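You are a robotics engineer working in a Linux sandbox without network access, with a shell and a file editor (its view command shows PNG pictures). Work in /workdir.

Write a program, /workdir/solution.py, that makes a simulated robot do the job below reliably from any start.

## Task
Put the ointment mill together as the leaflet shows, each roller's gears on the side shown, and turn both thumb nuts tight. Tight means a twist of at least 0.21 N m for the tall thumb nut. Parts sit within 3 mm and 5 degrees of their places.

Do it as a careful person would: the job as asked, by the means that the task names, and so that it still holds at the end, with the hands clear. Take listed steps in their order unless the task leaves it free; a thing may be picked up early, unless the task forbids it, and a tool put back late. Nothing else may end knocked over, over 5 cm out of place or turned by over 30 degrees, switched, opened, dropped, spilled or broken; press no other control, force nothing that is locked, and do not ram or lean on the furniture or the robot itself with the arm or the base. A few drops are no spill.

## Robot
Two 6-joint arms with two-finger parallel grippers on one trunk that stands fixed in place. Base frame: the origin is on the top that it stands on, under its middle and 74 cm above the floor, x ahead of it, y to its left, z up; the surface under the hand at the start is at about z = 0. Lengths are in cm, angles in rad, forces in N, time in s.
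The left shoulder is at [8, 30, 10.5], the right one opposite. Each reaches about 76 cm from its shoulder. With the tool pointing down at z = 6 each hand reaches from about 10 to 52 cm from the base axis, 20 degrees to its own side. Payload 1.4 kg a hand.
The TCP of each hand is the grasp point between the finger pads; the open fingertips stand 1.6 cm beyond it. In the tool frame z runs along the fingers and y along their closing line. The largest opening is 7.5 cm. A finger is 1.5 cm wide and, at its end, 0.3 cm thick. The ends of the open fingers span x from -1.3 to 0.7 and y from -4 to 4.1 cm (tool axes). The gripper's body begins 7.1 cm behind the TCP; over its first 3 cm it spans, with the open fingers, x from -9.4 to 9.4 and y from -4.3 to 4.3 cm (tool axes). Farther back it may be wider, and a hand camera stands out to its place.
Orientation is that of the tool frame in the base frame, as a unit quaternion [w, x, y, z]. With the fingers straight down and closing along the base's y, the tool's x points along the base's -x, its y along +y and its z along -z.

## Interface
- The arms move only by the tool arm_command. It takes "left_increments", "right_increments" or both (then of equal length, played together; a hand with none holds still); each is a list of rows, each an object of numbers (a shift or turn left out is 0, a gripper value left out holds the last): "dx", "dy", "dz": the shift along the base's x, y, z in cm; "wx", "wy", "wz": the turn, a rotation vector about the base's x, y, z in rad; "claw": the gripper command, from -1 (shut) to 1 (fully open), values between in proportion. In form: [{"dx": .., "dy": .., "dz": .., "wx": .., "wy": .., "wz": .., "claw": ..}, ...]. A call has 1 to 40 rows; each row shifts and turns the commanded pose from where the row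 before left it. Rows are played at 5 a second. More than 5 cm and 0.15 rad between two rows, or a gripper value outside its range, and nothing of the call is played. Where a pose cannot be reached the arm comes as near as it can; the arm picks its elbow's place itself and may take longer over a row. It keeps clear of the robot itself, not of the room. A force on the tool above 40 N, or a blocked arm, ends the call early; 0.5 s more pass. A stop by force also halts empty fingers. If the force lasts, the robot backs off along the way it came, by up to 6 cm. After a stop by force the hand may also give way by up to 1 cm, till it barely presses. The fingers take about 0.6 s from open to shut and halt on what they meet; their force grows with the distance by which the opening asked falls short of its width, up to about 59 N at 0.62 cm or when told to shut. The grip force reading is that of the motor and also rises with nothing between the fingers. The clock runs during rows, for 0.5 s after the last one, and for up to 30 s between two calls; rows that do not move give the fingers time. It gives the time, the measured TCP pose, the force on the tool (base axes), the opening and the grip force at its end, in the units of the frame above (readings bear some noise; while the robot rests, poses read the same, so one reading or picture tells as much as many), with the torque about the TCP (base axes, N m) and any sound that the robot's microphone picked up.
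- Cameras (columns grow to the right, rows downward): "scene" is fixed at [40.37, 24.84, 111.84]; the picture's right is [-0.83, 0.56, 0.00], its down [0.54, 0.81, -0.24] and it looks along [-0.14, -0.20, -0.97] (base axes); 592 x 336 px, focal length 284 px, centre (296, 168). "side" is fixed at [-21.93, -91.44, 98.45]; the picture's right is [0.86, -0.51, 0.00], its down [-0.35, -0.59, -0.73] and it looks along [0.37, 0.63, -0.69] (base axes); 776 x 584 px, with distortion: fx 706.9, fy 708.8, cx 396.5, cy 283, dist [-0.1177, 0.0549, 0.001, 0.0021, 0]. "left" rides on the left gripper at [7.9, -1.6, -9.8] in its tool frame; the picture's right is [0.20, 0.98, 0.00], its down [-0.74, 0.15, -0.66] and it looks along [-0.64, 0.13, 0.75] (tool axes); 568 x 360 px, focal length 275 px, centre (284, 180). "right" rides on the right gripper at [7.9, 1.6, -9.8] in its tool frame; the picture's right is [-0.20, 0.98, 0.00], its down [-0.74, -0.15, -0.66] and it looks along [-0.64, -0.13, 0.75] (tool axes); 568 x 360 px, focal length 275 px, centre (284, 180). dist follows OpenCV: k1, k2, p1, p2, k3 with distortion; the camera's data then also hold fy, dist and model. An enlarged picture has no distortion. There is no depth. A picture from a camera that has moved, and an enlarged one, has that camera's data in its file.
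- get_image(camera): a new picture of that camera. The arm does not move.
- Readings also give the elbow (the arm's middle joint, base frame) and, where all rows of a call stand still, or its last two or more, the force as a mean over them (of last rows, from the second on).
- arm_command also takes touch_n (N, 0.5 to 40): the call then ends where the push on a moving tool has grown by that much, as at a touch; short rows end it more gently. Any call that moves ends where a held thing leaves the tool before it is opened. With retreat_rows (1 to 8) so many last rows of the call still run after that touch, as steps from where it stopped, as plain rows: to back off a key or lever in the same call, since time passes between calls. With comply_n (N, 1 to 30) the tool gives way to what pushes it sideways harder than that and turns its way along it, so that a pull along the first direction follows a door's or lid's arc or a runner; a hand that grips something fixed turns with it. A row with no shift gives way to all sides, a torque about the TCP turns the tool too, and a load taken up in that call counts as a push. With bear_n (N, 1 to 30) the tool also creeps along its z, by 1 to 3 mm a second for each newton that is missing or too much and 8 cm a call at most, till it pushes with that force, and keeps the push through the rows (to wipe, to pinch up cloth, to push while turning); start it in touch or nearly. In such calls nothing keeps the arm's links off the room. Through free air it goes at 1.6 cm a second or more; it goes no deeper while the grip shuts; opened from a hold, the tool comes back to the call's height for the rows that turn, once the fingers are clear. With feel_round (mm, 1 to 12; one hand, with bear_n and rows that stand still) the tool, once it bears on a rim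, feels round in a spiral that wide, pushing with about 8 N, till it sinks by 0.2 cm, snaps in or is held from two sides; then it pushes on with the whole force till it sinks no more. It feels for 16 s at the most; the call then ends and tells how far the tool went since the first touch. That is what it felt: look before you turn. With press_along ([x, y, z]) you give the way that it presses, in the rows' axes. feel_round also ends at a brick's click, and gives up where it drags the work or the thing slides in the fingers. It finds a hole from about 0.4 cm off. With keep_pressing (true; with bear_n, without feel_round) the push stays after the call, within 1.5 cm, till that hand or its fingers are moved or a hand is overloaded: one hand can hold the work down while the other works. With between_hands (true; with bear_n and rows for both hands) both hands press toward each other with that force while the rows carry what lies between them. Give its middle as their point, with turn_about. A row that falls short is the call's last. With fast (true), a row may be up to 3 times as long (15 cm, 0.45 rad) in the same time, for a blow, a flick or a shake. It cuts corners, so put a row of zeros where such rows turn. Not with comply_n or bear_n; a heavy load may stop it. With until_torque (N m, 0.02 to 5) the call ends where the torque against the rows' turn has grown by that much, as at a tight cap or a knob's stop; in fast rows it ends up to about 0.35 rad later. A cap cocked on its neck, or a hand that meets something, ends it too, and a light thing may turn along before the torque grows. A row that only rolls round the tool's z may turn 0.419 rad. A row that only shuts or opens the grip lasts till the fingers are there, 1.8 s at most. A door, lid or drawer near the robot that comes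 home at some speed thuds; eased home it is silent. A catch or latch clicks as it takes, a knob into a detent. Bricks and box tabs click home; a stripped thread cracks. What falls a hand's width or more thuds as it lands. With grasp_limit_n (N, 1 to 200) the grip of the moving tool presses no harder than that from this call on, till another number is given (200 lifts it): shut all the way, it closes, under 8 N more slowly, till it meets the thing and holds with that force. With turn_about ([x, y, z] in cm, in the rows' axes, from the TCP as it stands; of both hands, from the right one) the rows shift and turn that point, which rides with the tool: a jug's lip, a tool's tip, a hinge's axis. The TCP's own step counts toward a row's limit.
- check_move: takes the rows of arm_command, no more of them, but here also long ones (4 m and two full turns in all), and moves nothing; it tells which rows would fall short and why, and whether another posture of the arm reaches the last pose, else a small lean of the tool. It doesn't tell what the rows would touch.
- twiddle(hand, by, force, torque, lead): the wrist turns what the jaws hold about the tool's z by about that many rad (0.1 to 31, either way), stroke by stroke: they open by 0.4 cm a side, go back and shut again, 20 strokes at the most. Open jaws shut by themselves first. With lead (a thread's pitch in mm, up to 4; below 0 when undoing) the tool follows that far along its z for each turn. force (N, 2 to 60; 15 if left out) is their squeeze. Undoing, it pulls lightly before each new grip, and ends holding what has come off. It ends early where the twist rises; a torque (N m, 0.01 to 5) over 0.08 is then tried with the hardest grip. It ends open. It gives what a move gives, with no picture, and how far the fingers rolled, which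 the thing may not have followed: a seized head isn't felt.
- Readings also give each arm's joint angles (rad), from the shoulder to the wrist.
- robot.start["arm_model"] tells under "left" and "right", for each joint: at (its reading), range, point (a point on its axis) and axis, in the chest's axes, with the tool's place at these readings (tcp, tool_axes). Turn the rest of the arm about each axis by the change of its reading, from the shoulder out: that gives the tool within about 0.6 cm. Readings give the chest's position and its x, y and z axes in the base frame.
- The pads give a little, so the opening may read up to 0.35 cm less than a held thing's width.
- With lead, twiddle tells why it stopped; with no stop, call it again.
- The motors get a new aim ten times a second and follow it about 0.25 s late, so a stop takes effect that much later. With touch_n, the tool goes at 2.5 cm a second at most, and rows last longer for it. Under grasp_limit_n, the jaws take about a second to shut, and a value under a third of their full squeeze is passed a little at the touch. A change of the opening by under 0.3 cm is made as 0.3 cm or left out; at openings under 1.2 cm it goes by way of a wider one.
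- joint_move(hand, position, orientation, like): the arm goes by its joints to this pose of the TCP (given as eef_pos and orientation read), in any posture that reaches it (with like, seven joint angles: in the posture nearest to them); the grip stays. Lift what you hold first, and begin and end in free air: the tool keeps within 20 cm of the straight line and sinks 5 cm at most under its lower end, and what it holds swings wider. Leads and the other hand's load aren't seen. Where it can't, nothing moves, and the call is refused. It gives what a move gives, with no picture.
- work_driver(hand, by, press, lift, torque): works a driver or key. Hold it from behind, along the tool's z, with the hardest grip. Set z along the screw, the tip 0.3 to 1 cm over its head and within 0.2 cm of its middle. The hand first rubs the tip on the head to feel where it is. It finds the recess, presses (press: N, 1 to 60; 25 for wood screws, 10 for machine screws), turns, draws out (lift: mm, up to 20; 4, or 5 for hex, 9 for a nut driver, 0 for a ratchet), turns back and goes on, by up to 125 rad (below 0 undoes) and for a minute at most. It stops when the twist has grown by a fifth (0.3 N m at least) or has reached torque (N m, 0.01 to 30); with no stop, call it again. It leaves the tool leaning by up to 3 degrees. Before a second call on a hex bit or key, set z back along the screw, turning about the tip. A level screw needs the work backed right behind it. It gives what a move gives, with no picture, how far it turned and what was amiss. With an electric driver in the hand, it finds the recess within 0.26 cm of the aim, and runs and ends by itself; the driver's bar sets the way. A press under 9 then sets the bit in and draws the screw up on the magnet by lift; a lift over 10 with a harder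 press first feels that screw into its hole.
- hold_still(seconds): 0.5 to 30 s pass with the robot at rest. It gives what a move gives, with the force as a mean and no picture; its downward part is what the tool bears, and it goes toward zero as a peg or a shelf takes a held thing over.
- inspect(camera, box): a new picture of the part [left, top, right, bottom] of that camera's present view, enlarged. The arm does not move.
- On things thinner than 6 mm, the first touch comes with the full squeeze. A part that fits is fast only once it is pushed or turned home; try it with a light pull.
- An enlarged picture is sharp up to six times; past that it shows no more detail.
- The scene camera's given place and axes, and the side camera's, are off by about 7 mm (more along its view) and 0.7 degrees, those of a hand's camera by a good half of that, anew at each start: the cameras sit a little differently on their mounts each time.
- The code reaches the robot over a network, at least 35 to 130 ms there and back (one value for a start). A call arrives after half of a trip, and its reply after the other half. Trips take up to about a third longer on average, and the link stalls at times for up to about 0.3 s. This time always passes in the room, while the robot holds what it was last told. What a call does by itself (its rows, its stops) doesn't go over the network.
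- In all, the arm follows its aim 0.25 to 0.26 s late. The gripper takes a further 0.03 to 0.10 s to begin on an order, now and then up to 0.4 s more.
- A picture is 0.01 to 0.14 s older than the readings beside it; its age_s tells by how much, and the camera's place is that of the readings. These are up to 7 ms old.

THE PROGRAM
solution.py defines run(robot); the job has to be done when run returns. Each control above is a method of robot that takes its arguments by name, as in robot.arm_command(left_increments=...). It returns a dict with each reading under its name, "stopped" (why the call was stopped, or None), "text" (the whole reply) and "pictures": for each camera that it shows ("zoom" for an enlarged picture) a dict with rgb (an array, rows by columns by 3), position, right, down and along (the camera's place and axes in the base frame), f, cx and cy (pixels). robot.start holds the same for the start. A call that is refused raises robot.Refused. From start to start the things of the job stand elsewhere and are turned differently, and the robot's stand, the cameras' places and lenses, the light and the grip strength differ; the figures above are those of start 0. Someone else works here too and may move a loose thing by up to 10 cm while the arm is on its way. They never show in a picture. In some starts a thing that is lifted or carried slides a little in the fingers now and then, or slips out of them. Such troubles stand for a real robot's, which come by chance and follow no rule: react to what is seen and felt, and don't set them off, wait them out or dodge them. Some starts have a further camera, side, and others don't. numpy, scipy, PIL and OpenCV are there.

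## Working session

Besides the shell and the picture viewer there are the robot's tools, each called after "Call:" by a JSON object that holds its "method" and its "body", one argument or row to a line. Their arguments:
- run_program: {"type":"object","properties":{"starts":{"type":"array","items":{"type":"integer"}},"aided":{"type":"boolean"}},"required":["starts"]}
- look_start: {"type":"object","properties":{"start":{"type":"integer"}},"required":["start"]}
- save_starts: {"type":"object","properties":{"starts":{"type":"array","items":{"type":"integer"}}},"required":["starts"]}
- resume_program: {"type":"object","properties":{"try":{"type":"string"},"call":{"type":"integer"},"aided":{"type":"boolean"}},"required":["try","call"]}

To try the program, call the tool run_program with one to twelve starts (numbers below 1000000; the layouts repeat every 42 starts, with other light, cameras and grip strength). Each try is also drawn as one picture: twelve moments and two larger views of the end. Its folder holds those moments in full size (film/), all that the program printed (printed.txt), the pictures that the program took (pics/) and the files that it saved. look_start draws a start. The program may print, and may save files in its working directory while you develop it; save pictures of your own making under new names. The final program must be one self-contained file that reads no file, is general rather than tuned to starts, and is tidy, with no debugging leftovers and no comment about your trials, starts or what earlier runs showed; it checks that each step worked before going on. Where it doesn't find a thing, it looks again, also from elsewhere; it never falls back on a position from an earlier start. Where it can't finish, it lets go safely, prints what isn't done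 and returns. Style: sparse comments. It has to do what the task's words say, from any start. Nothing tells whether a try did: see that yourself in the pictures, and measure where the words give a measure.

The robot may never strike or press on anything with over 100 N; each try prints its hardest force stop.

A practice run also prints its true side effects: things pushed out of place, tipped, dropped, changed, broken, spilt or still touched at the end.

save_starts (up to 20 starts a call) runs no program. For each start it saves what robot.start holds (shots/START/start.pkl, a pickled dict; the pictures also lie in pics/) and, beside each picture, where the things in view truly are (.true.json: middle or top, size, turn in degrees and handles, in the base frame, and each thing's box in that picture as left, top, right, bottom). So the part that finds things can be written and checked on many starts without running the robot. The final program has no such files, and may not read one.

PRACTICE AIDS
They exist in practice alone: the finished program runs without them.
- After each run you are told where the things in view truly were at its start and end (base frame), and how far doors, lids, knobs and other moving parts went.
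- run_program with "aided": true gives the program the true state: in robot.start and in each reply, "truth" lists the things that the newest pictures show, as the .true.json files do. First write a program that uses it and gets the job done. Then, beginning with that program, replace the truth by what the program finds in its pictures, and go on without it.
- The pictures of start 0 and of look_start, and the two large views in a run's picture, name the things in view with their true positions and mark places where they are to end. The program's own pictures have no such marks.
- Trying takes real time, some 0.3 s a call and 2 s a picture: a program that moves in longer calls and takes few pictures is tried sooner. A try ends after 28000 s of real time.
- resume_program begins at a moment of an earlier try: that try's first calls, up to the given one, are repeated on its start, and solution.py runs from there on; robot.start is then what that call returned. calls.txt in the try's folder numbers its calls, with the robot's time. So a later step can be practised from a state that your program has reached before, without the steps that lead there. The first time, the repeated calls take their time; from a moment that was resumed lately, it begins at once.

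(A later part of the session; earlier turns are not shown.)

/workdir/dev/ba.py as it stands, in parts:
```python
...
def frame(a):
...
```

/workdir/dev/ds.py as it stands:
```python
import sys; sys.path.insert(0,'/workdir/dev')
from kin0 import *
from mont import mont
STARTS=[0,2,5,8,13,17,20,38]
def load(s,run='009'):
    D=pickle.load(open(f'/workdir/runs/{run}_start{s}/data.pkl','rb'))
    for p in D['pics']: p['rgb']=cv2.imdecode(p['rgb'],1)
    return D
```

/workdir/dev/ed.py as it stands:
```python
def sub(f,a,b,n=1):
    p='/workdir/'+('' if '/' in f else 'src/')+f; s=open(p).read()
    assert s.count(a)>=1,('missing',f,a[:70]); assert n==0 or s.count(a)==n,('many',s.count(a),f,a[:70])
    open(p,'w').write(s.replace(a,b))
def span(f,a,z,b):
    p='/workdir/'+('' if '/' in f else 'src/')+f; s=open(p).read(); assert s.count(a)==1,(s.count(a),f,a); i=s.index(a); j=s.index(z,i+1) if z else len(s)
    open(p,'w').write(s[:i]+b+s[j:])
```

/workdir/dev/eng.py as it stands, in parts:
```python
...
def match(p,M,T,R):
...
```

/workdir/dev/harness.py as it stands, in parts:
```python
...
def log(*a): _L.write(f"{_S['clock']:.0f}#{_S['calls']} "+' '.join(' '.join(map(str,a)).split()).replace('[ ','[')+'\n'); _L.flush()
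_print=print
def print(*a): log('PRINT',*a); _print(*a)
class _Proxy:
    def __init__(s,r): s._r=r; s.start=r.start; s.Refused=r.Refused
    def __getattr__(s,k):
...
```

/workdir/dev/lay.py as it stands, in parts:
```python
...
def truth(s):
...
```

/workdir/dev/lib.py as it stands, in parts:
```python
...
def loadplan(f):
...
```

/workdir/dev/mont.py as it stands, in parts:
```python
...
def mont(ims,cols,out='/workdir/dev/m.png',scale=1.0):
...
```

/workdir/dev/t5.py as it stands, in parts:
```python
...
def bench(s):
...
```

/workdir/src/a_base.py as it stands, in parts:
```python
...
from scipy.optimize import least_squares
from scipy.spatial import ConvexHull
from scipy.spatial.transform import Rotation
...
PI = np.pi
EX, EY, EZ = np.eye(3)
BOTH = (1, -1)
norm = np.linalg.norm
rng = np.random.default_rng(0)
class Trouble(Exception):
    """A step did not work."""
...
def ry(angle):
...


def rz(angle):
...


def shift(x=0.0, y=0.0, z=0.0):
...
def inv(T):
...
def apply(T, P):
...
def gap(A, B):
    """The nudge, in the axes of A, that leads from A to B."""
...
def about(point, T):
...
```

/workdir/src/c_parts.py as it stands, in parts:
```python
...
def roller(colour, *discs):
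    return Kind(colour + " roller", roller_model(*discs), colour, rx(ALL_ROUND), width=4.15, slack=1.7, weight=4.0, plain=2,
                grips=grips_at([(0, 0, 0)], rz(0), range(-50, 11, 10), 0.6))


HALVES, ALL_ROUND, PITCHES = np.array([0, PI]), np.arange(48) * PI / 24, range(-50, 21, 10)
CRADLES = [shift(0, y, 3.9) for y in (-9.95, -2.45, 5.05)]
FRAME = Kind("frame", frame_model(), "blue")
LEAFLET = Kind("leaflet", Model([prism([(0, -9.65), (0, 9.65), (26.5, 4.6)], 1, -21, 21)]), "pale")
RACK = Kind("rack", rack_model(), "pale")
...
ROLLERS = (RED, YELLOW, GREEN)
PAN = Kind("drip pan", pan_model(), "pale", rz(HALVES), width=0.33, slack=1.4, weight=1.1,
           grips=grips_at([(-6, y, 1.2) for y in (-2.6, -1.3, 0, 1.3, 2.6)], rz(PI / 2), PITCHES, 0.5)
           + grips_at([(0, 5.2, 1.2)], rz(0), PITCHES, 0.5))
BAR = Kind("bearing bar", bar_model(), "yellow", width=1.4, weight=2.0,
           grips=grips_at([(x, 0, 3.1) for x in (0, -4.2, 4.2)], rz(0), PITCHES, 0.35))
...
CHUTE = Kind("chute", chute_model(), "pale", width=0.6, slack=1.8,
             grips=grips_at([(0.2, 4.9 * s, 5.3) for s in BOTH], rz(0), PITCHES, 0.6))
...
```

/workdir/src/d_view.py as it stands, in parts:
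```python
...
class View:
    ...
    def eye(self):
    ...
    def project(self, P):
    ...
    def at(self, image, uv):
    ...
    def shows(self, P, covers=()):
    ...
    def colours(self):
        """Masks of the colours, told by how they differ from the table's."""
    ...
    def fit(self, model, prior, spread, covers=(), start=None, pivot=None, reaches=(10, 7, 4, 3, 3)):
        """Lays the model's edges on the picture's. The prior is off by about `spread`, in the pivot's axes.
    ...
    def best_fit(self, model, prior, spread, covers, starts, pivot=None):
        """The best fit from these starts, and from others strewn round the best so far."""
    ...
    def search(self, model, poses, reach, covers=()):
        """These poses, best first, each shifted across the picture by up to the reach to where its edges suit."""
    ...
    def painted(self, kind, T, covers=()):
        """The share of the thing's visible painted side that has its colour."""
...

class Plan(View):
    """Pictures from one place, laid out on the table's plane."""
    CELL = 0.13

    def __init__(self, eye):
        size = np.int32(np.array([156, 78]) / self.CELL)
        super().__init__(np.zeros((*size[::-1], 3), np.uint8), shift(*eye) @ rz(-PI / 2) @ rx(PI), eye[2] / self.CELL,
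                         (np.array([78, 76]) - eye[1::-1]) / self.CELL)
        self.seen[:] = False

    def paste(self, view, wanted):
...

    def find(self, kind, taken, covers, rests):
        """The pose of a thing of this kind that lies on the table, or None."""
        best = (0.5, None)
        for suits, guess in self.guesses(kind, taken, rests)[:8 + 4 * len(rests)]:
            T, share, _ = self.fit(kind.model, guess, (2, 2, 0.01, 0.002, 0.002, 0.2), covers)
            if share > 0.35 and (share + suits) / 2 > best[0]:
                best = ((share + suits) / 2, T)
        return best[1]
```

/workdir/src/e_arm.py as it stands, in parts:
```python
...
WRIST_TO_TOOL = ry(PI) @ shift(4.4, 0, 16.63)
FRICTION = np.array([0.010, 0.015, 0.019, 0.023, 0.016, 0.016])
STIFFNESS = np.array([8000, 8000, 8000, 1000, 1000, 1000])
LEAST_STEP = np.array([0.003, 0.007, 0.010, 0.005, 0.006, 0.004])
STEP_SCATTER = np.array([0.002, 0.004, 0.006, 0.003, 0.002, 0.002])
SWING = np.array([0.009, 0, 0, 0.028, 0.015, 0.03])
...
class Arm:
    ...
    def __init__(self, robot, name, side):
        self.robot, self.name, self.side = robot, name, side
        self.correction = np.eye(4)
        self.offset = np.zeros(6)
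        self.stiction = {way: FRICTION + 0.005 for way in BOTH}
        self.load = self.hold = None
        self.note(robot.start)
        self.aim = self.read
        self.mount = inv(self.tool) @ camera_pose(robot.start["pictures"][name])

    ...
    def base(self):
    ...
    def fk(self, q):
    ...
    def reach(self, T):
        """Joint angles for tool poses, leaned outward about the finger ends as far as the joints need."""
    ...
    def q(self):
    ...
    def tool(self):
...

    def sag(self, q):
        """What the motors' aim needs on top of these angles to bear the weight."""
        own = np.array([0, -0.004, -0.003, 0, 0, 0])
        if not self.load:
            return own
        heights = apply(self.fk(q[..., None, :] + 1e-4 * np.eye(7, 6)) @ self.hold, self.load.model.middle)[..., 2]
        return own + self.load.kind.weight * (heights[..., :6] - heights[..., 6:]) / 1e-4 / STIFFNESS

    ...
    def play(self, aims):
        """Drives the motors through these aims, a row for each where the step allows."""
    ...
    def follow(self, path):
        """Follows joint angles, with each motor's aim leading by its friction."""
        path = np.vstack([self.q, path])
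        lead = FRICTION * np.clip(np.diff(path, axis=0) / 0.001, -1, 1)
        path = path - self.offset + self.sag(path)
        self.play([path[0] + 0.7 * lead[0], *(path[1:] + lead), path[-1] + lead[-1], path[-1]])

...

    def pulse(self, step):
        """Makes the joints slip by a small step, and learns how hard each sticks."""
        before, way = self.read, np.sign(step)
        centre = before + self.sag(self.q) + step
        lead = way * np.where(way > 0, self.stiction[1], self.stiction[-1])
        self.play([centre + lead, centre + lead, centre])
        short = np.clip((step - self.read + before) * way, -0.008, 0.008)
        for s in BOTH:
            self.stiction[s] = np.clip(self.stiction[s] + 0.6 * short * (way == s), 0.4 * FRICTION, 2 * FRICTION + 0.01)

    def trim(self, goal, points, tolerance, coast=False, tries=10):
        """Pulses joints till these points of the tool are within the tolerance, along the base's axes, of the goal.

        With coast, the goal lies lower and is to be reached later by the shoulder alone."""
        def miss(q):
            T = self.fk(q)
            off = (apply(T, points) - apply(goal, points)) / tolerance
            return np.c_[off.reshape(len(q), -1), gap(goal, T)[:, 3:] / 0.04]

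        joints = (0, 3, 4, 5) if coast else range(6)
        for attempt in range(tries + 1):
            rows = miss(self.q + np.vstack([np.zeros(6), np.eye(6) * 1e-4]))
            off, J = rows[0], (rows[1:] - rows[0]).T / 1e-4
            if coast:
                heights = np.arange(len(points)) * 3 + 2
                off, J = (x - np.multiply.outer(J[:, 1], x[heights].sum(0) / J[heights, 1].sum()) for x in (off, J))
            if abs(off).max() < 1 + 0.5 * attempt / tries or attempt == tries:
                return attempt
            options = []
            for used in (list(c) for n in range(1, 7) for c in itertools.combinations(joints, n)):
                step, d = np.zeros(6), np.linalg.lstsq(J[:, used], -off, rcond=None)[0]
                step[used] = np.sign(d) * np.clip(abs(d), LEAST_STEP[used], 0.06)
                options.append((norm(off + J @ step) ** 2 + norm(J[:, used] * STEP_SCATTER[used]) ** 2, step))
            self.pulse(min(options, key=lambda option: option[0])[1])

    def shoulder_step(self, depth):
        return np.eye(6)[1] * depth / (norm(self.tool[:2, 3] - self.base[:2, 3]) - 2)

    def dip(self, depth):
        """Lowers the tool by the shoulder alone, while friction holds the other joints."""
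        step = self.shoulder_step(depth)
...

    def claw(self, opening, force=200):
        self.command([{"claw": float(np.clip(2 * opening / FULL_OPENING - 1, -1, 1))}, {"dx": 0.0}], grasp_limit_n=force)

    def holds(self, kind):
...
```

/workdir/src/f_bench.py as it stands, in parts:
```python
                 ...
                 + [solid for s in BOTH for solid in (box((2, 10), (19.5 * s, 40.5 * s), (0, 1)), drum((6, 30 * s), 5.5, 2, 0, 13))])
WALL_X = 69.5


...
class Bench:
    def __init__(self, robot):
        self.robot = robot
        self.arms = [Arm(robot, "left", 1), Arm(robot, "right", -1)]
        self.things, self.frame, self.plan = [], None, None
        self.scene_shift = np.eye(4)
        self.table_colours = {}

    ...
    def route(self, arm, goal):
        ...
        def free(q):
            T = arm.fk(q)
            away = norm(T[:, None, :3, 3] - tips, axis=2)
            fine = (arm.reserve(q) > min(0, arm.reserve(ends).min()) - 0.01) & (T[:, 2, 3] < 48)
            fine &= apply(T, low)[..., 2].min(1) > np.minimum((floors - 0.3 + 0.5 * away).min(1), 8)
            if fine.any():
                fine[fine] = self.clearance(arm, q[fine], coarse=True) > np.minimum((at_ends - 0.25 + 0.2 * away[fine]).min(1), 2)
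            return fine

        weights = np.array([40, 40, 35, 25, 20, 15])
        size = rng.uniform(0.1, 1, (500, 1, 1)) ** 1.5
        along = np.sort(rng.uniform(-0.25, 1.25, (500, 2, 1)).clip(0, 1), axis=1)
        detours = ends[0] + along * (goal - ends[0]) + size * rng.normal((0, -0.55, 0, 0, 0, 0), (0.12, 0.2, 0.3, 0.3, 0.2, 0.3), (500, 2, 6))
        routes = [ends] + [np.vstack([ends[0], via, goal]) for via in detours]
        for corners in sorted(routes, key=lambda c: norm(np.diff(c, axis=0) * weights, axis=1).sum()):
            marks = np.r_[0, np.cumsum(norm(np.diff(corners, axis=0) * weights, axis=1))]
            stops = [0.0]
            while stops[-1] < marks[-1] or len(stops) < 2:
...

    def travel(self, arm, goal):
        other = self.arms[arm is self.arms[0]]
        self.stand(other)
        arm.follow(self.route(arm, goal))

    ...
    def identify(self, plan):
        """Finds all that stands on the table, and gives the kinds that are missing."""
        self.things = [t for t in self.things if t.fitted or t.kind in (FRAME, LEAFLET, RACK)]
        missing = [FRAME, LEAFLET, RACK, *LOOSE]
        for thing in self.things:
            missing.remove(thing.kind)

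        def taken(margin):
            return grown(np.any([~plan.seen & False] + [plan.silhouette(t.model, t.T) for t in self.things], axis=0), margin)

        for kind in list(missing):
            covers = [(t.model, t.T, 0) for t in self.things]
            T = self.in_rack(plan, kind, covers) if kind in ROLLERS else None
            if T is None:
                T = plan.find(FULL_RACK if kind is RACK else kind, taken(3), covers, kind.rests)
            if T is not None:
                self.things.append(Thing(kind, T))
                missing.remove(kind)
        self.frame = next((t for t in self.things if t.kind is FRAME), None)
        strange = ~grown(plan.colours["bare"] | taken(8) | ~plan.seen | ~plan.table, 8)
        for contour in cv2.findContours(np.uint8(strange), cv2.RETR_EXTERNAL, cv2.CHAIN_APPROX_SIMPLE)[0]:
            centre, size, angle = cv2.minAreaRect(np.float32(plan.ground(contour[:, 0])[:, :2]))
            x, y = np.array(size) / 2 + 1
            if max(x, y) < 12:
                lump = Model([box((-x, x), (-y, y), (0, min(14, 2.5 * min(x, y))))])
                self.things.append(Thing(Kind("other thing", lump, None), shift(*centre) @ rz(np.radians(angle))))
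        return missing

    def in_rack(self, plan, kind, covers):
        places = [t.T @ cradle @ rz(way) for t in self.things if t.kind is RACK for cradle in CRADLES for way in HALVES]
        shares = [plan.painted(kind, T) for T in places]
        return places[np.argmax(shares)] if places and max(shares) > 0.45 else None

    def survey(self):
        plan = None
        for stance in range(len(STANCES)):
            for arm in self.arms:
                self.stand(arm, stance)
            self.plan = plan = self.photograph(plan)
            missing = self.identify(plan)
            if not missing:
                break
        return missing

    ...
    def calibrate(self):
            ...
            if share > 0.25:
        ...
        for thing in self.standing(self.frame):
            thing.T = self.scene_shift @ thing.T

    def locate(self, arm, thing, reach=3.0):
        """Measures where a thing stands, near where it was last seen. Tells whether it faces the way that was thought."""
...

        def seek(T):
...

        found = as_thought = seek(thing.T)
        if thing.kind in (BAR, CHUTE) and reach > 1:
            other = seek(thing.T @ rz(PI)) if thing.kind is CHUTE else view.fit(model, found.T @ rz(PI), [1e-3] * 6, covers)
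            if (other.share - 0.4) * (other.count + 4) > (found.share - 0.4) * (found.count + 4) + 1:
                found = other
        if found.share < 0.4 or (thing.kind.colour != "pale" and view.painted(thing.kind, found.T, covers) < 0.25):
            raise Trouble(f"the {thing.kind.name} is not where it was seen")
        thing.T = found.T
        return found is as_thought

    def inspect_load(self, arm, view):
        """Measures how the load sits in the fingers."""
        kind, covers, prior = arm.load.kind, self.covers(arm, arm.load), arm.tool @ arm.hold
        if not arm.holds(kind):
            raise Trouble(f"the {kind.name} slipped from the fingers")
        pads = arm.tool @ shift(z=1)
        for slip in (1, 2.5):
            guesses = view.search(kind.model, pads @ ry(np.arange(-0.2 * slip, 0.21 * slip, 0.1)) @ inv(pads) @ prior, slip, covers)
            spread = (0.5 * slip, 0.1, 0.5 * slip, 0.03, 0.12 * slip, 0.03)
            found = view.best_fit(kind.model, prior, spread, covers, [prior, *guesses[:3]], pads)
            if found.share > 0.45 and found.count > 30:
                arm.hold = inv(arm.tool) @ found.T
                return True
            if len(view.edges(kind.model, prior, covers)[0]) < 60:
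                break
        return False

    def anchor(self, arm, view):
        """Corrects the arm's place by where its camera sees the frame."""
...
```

```bash
cd /workdir && python3 dev/w2.py '019*' '020*'; W=150 ./lg 20 8 "CHECKPOINT 9" "fit v" | head -20
```

```text
0 340 bias,g,fric,fric*g,speed [ 0.2  0.  10.2  0.   2.7] res [-6.5 -2.1  2.2  5.8] g [0. 0. 0.]
1 323 bias,g,fric,fric*g,speed [-2.1 -2.4  6.3 22.3 -1.4] res [-9.7 -4.   4.6 12.7] g [0.1 0.6 1.1]
2 339 bias,g,fric,fric*g,speed [ 34.3 -75.6 -21.3  76.   10.4] res [-15.   -4.2   4.1  12.9] g [0.5 0.5 0.5]
3 297 bias,g,fric,fric*g,speed [ 1.7 -2.7 19.  -0.6  9.6] res [-11.1  -3.9   4.2  13.5] g [0.  0.3 0.6]
4 228 bias,g,fric,fric*g,speed [ 0.6  5.  13.6 11.3  8.5] res [-10.3  -2.9   2.8   6.3] g [-0.6 -0.3  0.6]
5 291 bias,g,fric,fric*g,speed [-0.6  0.  15.8  0.  12.1] res [-8.6 -3.5  3.   8.4] g [0. 0. 0.]
None []
bearing bar ['1.8(38)', '2.1(40)', '2.6(39)', '3.3(15)']
chute ['0.6(7)', '-0.2(7)', '0.8(8)', '2.0(3)']
drip pan ['2.5(39)', '0.2(42)', '0.0(39)', '3.0(29)']
green roller ['4.0(7)', '4.5(8)', '5.6(9)', '3.5(3)']
hopper ['0.5(14)', '-0.1(14)', '0.9(13)', '1.5(3)']
red roller ['7.3(30)', '4.0(23)', '4.4(25)', '5.3(11)']
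thumb nut ['1.2(12)', '0.2(15)', '0.1(16)', '1.8(8)']
yellow roller ['5.0(24)', '4.2(25)', '4.6(24)', '4.8(19)']
1088#523 CHECKPOINT 9 cpu 73
1088#523 grips left [0 1 2 3 4]
1088#523 grips right [0 1 2 3 4 16 17 18 19 20]
1088#523 grips left [0 1 2 3 16 17 18 19 30 31]
1088#523 grips right [0 1 15 16 17 18 19 29 30 31]
1088#523 MOVE chute right grip [-0.2 -4.9 6.1] [0.5 0. -0.87] from [47.5 -10.8 0. ] to [23.6 10.3 3. ] True
1099#525 follow l 40 [-4.5 52. 24.6] err [0.28 -0.18 -0.16] [-8 -15 19 -6 2 5] w 5.11
1107#527 follow r 34 [47.4 -15.8 11.1] err [0.11 0.11 0.22] [1 -1 -5 0 0 0] w 6.4
1109#528 claw (np.float64(4.2),) 4.23 [0.02 -0.05 0. ]
1112#531 follow r 3 [48. -15. 9.4] err [0.02 0.12 0.45] [4 -6 -7 6 -6 -4] w 4.23
1116#534 follow r 5 [48.8 -14.8 6.6] err [0.06 0.02 0.43] [0 -13 6 -8 -1 -4] w 4.23
1123#541 trim {} [0.02 0.03 0.6 ] -> [0.02 0.04 -0.16] 5
1124#542 claw (0,) 0.53 [0.01 -0.04 0. ]
1127#543 follow r 6 [48.6 -15. 9.5] err [-0.28 -0.12 -0.86] [0 7 18 -6 0 -1] w 0.53
1128#545 load [16.35 -20.91 3.56] TRUE [16.5 -20.8 6.8] yaw -75 tilt 1 mine-true [0.4 0.2 0. ] y16 F [2. 1. -2.]
1128#545 route time 3.0
1128#545 TROUBLE the right arm finds no free way
1128#545 EXC ['run:1460', 'main:1471', 'bring:1319', 'fit_in:1265', 'travel:873', 'route:868'] <run_path>.Trouble: the right arm finds no free way
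1128#545 END cpu 79 rss 182
```

```bash
cd /workdir && cat > dev/p.py <<'E'
exec(open('/workdir/dev/ed.py').read())
sub('a_base.py','from scipy.spatial import ConvexHull','from scipy.sparse.csgraph import dijkstra\nfrom scipy.spatial import ConvexHull')
sub('e_arm.py','FRICTION = np.array([0.010, 0.015, 0.019, 0.023, 0.016, 0.016])','FRICTION = np.array([0.010, 0.0175, 0.018, 0.021, 0.016, 0.016])\nSHOULDER, STEERING = np.eye(6)[1], [0, 3, 4, 5]')
sub('e_arm.py','self.stiction = {way: FRICTION + 0.005 for way in BOTH}','self.stiction = {way: np.full(6, 0.005) for way in BOTH}')
sub('e_arm.py','''    def sag(self, q):''','''    def friction(self, q):
        """How far each motor's aim has to lead for the joint to move."""
        return FRICTION + 0.0176 * SHOULDER * np.maximum(np.sin(q[..., 1:2]), -0.6)

    def sag(self, q):''')
sub('e_arm.py','lead = FRICTION * np.clip(np.diff','lead = self.friction(path[1:]) * np.clip(np.diff')
span('e_arm.py','    def pulse(self, step):','    def claw(','''    def pulse(self, step):
        """Makes the joints slip by a small step, and learns how hard each sticks."""
        before, way = self.read, np.sign(step)
        centre = before + self.sag(self.q) + step
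        lead = way * (self.friction(self.q) + np.where(way > 0, self.stiction[1], self.stiction[-1]))
        self.play([centre + lead, centre + lead, centre])
        short = np.clip((step - self.read + before) * way, -0.008, 0.008)
        for s in BOTH:
            self.stiction[s] = np.clip(self.stiction[s] + 0.6 * short * (way == s), -0.008, 0.022)

    def miss(self, goal, points, tolerance, coast):
        """How far these points of the tool are from the goal, in tolerances, and how each joint changes that.

        With coast, the goal lies lower and is to be reached later by the shoulder alone."""
        T = self.fk(self.q + 1e-4 * np.eye(7, 6))
        rows = np.c_[((apply(T, points) - apply(goal, points)) / tolerance).reshape(7, -1), gap(goal, T)[:, 3:] / 0.04]
        off, J = rows[6], (rows[:6] - rows[6]).T / 1e-4
        heights = np.arange(len(points)) * 3 + 2
        return [x - coast * np.multiply.outer(J[:, 1], x[heights].sum(0) / J[heights, 1].sum()) for x in (off, J)]

    def trim(self, goal, points, tolerance, coast=False, tries=8):
        """Pulses joints till the points are within the tolerance, along the base's axes. Gives the count of pulses."""
        joints = STEERING if coast else range(6)
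        for attempt in range(tries + 1):
            off, J = self.miss(goal, points, tolerance, coast)
            if abs(off).max() < 1 + 0.6 * attempt / tries or attempt == tries:
                return attempt
            options = []
            for used in (list(c) for n in range(1, 7) for c in itertools.combinations(joints, n)):
                step, d = np.zeros(6), np.linalg.lstsq(J[:, used], -off, rcond=None)[0]
                step[used] = np.sign(d) * np.clip(abs(d), LEAST_STEP[used], 0.06)
                options.append((norm(off + J @ step) ** 2 + norm(J[:, used] * STEP_SCATTER[used]) ** 2, step))
            self.pulse(min(options, key=lambda option: option[0])[1])

    def steer(self, goal, points):
        """The step of base and wrist that puts these points over the goal."""
        off, J = self.miss(goal, points, 0.15, True)
        return np.linalg.lstsq(J[:, STEERING], -off, rcond=None)[0].clip(-0.04, 0.04) @ np.eye(6)[STEERING]

    def lowering(self, depth):
        return SHOULDER * depth / (norm(self.tool[:2, 3] - self.base[:2, 3]) - 2)

    def dip(self, depth):
        """Lowers the tool by the shoulder alone, while friction holds the other joints."""
        step = self.lowering(depth)
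        lead = self.friction(self.q) * np.sign(step)
        self.play(self.read + self.sag(self.q) + [*np.linspace(lead, step + lead, 4), step + lead, step])

    def jiggle(self, step, depth, size):
        """Bears down by the shoulder while base and wrist take a step and swing about it, swelling and dying away."""
        rows, press = np.arange(36)[:, None], self.lowering(depth)
        waves = np.sin(2 * PI * rows / (5.0, 3.3, 1, 5.6, 6.3, 4.4) + rng.uniform(0, 2 * PI, 6))
        swing = (FRICTION * (SWING > 0) + size * SWING * np.sin(PI * rows / 35)) * waves + 0.4 * press * (waves - 1)
        down = self.friction(self.q) * SHOULDER + press
        self.play(self.read + step + self.sag(self.q) + [*(swing + down), down, down, press])

''')
span('f_bench.py','        weights = np.array([40, 40','    def travel(','''        def rows(corners):
            marks, stops = np.r_[0, np.cumsum(norm(np.diff(corners, axis=0) * LEVERS, axis=1))], [0.0]
            while stops[-1] < marks[-1] or len(stops) < 2:
                stops.append(stops[-1] + min(3.2, 0.9 + 0.35 * min(stops[-1], marks[-1] - stops[-1])))
            return np.array([np.interp(stops[1:], marks, angles) for angles in corners.T]).T

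        @functools.lru_cache(None)
        def passable(a, b):
            return free(rows(nodes[[a, b]])).all()

        if free(rows(ends)).all():
            return rows(ends)
        strewn = rng.uniform(0.1, 1.2, (400, 1)) ** 1.5 * rng.normal(-0.55 * SHOULDER, (0.2, 0.2, 0.3, 0.3, 0.2, 0.3), (400, 6))
        nodes = np.vstack([ends[0] + rng.uniform(-0.25, 1.25, (400, 1)).clip(0, 1) * (goal - ends[0]) + strewn,
                           arm.reach(shift(*rng.normal(6 * EZ, 2.5, (80, 3)).T) @ arm.fk(np.tile(ends, (40, 1))))])
        nodes = np.vstack([ends, nodes[free(nodes)]])
        costs = norm((nodes[:, None] - nodes) * LEVERS, axis=2) ** 1.15 + 2
        for _ in range(250):
            onward, chain = dijkstra(costs, indices=1, return_predecessors=True)[1], [0]
            while chain[-1] != 1:
                chain.append(onward[chain[-1]])
            blocked = next((pair for pair in zip(chain, chain[1:]) if not passable(*pair)), None)
            if not blocked:
                short = [0]
                while short[-1] != 1:
                    short.append(next(node for node in chain[::-1] if passable(short[-1], node)))
                return rows(nodes[short])
            costs[blocked[::-1]] = 1e6
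            costs[list(blocked)] += 2
        raise Trouble(f"the {arm.name} arm finds no free way")

''')
sub('f_bench.py','WALL_X = 69.5','WALL_X = 69.5\nLEVERS = np.array([40, 40, 35, 25, 20, 15])')
span('f_bench.py','        found = as_thought = seek(thing.T)','    def anchor(','''        found = as_thought = seek(thing.T)
        if thing.kind is BAR and reach > 1 and view.hole(found.T @ rz(PI), covers) > view.hole(found.T, covers):
            found = found._replace(T=found.T @ rz(PI))
        if thing.kind is CHUTE and reach > 1:
            found = max(found, seek(thing.T @ rz(PI)), key=lambda match: (match.share - 0.4) * (match.count + 4) + (match is found))
        if found.share < (0.4 if thing.kind.colour == "pale" or view.painted(thing.kind, found.T, covers) > 0.25 else 0.6):
            raise Trouble(f"the {thing.kind.name} is not where it was seen")
        thing.T = found.T
        return found is as_thought

    def inspect_load(self, arm, view):
        """Measures how the load sits in the fingers, and tells whether it was made out."""
        model, covers, prior = arm.load.model, self.covers(arm, arm.load), arm.tool @ arm.hold
        if not arm.holds(arm.load.kind):
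            raise Trouble(f"the {arm.load.kind.name} slipped from the fingers")
        pads = arm.tool @ shift(z=1)
        steady = view.fit(model, prior, (0.06, 0.04, 0.06, 0.01, 0.03, 0.01), covers, prior, pads, (5, 4, 3, 3))
        slip = 1.0 if steady.share > 0.5 else 2.2
        guesses = view.search(model, pads @ ry(np.arange(-0.2 * slip, 0.21 * slip, 0.1)) @ inv(pads) @ prior, slip, covers)
        slid = view.best_fit(model, prior, (0.5 * slip, 0.1, 0.5 * slip, 0.03, 0.12 * slip, 0.03), covers, [prior, *guesses[:3]], pads)
        found = slid if slid.share > max(steady.share + 0.07, 0.45) and slid.count > 30 else steady
        if found.share > 0.4:
            arm.hold = inv(arm.tool) @ found.T
        return found.share > 0.4 or found.count < 40

''')
sub('d_view.py','''

class Plan(View):''','''
    def hole(self, T, covers=()):
        """How plainly a bar at T shows its hole: below 0 where there is none, 0 where that cannot be seen."""
        line = apply(T, np.linspace((0.9, 0, 3.6), (3.3, 0, 3.6), 17))
        if not self.shows(line[5:12], covers).all():
            return 0.0
        red = self.at(self.rgb[..., 0], self.project(line[self.shows(line, covers)])) + 5.0
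        return np.log(np.median(red) / red.min()) - 0.12


class Plan(View):''')
sub('d_view.py','''                best = ((share + suits) / 2, T)
''','''                best = ((share + suits) / 2, max(T @ rz(HALVES), key=self.hole) if kind is BAR else T)
''')
sub('c_parts.py','weight=4.0','weight=4.6'); sub('c_parts.py','weight=1.1','weight=0.8'); sub('c_parts.py','weight=2.0','weight=2.2')
E
python3 dev/p.py; cat dev/t5.py; python3 - <<'E'
exec(open('/workdir/dev/lib.py').read())
p=loadplan(sorted(glob.glob('/workdir/runs/019_start0/plan*.pkl'))[0]); q=loadplan(sorted(glob.glob('/workdir/runs/019_start13/plan*.pkl'))[1])
a=cv2.imread('/workdir/runs/019_start0/v001.jpg'); b=cv2.imread('/workdir/runs/019_start13/v002.jpg')
g=p.rgb[...,::-1].copy(); g[p.colours['green']]=(255,0,255)
cv2.imwrite('/workdir/dev/m.png',np.vstack([np.hstack([cv2.resize(x[180:400,200:440],None,fx=2.5,fy=2.5) for x in (p.rgb[...,::-1],g)])[60:],b]))
E
```

```text
exec(open('/workdir/dev/lib.py').read())
from types import SimpleNamespace as NS
KEY={'frame':FRAME,'leaflet':LEAFLET,'rack':RACK,'red':RED,'yellow':YELLOW,'green':GREEN,'pan':PAN,'chute':CHUTE,'hopper':HOPPER,'bar':BAR,'nut':NUT}
def bench(s):
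    j=Job(NS(start=pickle.load(open(f'/workdir/shots/{s}/start.pkl','rb'))))
    for t in truth(s):
        w=t['name'].split(); k=KEY.get(w[0] if w[-1]=='roller' else w[-1])
        if k: j.things.append(Thing(k,shift(*t['centre'][:2],3.9 if k in ROLLERS else 0)@rz(np.radians(t['yaw']+(0 if k in(RACK,*ROLLERS) else 90)))@shift(-k.model.middle[0])))
    j.frame=next(t for t in j.things if t.kind is FRAME); j.plan=Plan(np.array([30,0,120.])); j.plan.seen[:]=True; j.plan.table=j.plan.seen.copy(); j.plan.table[0]=False
    for a in j.arms: a.read=STANCES[0]*(a.side,1,1,1,1,1)
    return j
def go(j,a,T):
    o=j.arms[a is j.arms[0]]; o.read=STANCES[0]*(o.side,1,1,1,1,1); q=a.reach(T)
    try: n=len(j.route(a,q))
    except Trouble: n='X'
    a.read=q; return n
if __name__=='__main__':
  for s in map(int,sys.argv[1:]):
    j=bench(s); out=[]; t0=time.time()
    for seat in SEATS:
        th=next(t for t in j.things if t.kind is seat.kind and not t.fitted); o=seat.kind.name.split()[0 if seat.kind in ROLLERS else -1][:3]+':'
        for i in range(4):
            try: a,g,T,fin=j.next_move(th,seat)
            except Trouble as e: o+='FAIL'; th.T=j.frame.T@seat.T; break
            n1=go(j,a,withdrawn(th.T@g)); a.opening=th.kind.width; a.read=a.reach(shift(*LIFT)@th.T@g); g0=g; g=min(th.kind.grips,key=lambda x:norm(x-g)); a.load,a.hold=th,inv(g); o+='/'*round(norm(gap(g,g0)[3:])/.2)
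            n2=go(j,a,shift(*(seat.approach if fin else LIFT))@T@g); a.load=None; th.T=T; a.opening+=th.kind.slack; a.read=a.reach(withdrawn(T@g))
            o+=f"{a.name[0]}{np.degrees(np.arccos(-(T@g)[2,2])):.0f}"+('' if 'X' not in(n1,n2) else f'({n1},{n2})')
            if fin: break
        th.fitted=True; out.append(o)
    print(s,j.frame.T[:2,3].round(),f'{time.time()-t0:.0f}s',' '.join(out),flush=True)
```

View /workdir/dev/m.png

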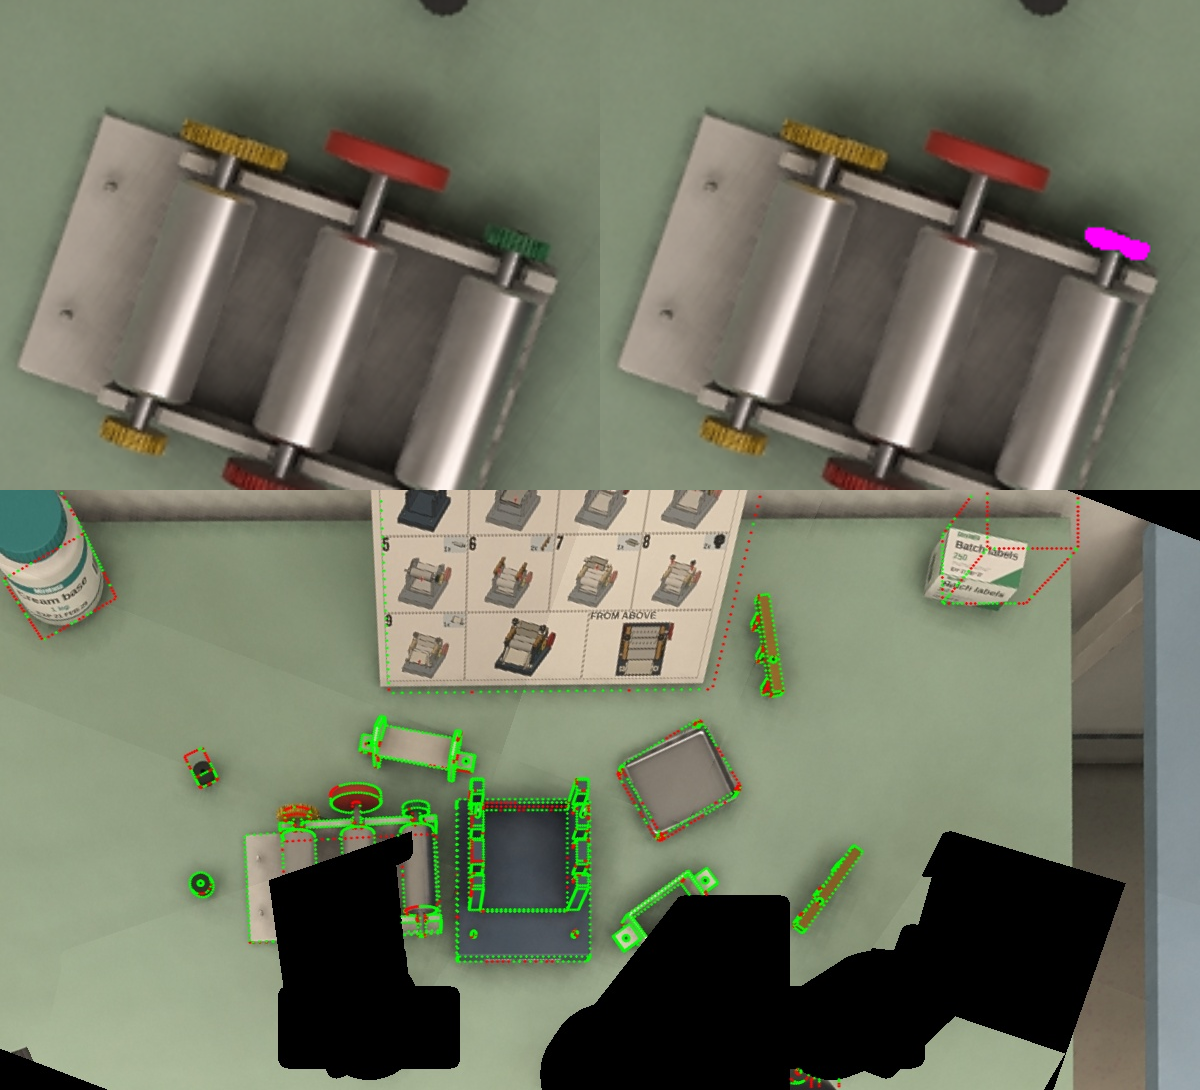

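```bash
cd /workdir && cat > dev/p.py <<'E'
exec(open('/workdir/dev/ed.py').read())
span('d_view.py','    def find(self, kind, taken',None,'''    def find(self, kind, taken, covers, rests):
        """The pose of a thing of this kind that lies on the table, or None."""
        best, spread = (0.5, None), (2, 2, 0.01, 0.002, 0.002, 0.2)
        for suits, guess in self.guesses(kind, taken, rests)[:8 + 4 * len(rests)]:
            T, share, _ = self.fit(kind.model, guess, spread, covers)
            if share > 0.35 and (share + suits) / 2 > best[0] and T[0, 3] > 6:
                best = ((share + suits) / 2, T)
        if best[1] is not None:
            turned = about(apply(best[1], kind.model.middle), rz(np.linspace(-0.12, 0.12, 7))) @ best[1]
            T = self.best_fit(kind.model, best[1], spread, covers, self.search(kind.model, turned, 1, covers)[:3] + [best[1]]).T
            return max(T @ rz(HALVES), key=self.hole) if kind is BAR else T


''')
span('f_bench.py','    def in_rack(','    def survey','''    def in_rack(self, plan, kind):
        places = [t.T @ cradle @ rz(way) for t in self.things if t.kind is RACK for cradle in CRADLES for way in HALVES]
        shares = [max(plan.painted(kind, T @ shift(x)) for x in (-0.6, -0.3, 0, 0.3, 0.6)) for T in places]
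        return places[np.argmax(shares)] if places and max(shares) > 0.62 else None

''')
sub('f_bench.py','self.in_rack(plan, kind, covers)','self.in_rack(plan, kind)')
sub('f_bench.py','''            missing = self.identify(plan)
            if not missing:
                break
        return missing''','''            if stance or self.known:
                missing = self.identify(plan)
                if not missing:
                    break
        return missing''')
sub('f_bench.py','''        self.things = [t for t in self.things if t.fitted or t.kind in (FRAME, LEAFLET, RACK)]
''','''        self.things = list(self.known)
''')
sub('f_bench.py','''self.things, self.frame, self.plan = [], None, None''','''self.things, self.known, self.frame, self.plan = [], [], None, None''')
sub('f_bench.py','''            thing.T = self.scene_shift @ thing.T
''','''            thing.T = self.scene_shift @ thing.T
        self.known = [thing for thing in self.things if thing.kind in (FRAME, LEAFLET, RACK)]
''')
E
python3 dev/p.py; cat > dev/t9.py <<'E'
exec(open('/workdir/dev/t5.py').read().split("if __name__")[0])
import os,re
last={}
for pat in sys.argv[1:]:
  for d in sorted(glob.glob('/workdir/runs/'+pat)):
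    P=sorted(glob.glob(d+'/plan00[123].pkl'))
    if P: last[int(d.split('start')[1].split('_')[0])]=P[-1]
for s,f in last.items():
    j=bench(s%42); true=j.things; j.things=[]; plan=loadplan(f); t0=time.time(); miss=j.identify(plan); out=[]
    d0=j.frame.T[:3,3]-next(t for t in true if t.kind is FRAME).T[:3,3]
    for t in j.things:
        c=[u for u in true if u.kind is t.kind]
        if not c: continue
        u=min(c,key=lambda u:norm(u.T[:2,3]-t.T[:2,3])); e=norm(apply(t.T,t.model.middle)-d0-apply(u.T,u.model.middle)); a=np.degrees(norm(gap(u.T@t.kind.turns,t.T)[:,3:],axis=1).min())
        if e>(1 if t.kind is not LEAFLET else 2.5) or a>4: out.append(f'{t.kind.name} {e:.1f} {a:.0f}')
    print(s,f[-22:-19],f[-5],[k.name for k in miss],out,sum(t.kind.colour is None for t in j.things),f'{time.time()-t0:.0f}s',flush=True)
E
python3 dev/t9.py '*'
```

```text
0 020 3 [] [] 2 5s
13 20_ 2 ['leaflet', 'red roller'] ['rack 43.7 5', 'yellow roller 4.1 0', 'green roller 4.1 1'] 5 8s
20 14_ 1 [] [] 3 6s
38 14_ 3 ['thumb nut'] [] 2 6s
3 020 1 [] [] 2 6s
6 016 1 ['hopper'] ['leaflet 0.2 180'] 2 6s
8 020 1 [] ['bearing bar 1.1 0'] 2 5s
28 20_ 1 [] [] 3 6s
```

```bash
cd /workdir && python3 - <<'E'
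exec(open('/workdir/dev/lib.py').read())
import collections
c=collections.Counter()
for s in range(42):
    for t in truth(s):
        if 'leaflet' in t['name']: print(s,t['centre'],t.get('size'),t['yaw'],end=' | ') if s<42 and s%4==1 else 0; c[tuple(t.get('size'))]+=1
print(c)
L=[(t['centre'][0],t['centre'][1],t['yaw']) for s in range(42) for t in truth(s) if 'leaflet' in t['name']]; print(np.min(L,0),np.max(L,0))
ims=[]
for f in ('020_start13/plan002','014_start38/plan003','016_start6/plan001'):
    p=loadplan('/workdir/runs/'+f+'.pkl'); g=p.rgb[...,::-1].copy(); h=g.copy(); h[p.colours['pale']]=(255,0,255); h[p.colours['black']]=(0,255,255); h[~p.table]//=2; ims+=[g,h]; print(p.eye)
mont(ims,2,scale=.55)
E
```

```text
1 [66.3, 13.0, 13.3] [42.0, 19.3, 26.5] -90.0 | 5 [64.9, 8.5, 13.3] [42.0, 19.3, 26.5] -87.0 | 9 [63.8, -10.1, 13.3] [42.0, 19.3, 26.5] -87.0 | 13 [61.0, 7.4, 13.3] [42.0, 19.3, 26.5] -90.0 | 17 [66.3, -15.0, 13.3] [42.0, 19.3, 26.5] -90.0 | 21 [64.8, 13.4, 13.3] [42.0, 19.3, 26.5] -88.0 | 29 [66.6, -14.7, 13.3] [42.0, 19.3, 26.5] -91.0 | 37 [61.6, 5.7, 13.3] [42.0, 19.3, 26.5] -93.0 | 41 [66.3, -5.0, 13.3] [42.0, 19.3, 26.5] -90.0 | Counter({(42.0, 19.3, 26.5): 34})
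[ 56.9 -21.3 -98. ] [ 67.   26.6 -86. ]
[-20.66  22.33 137.72]
[ 11.47   1.7  111.8 ]
[  7.06   9.71 111.55]
```

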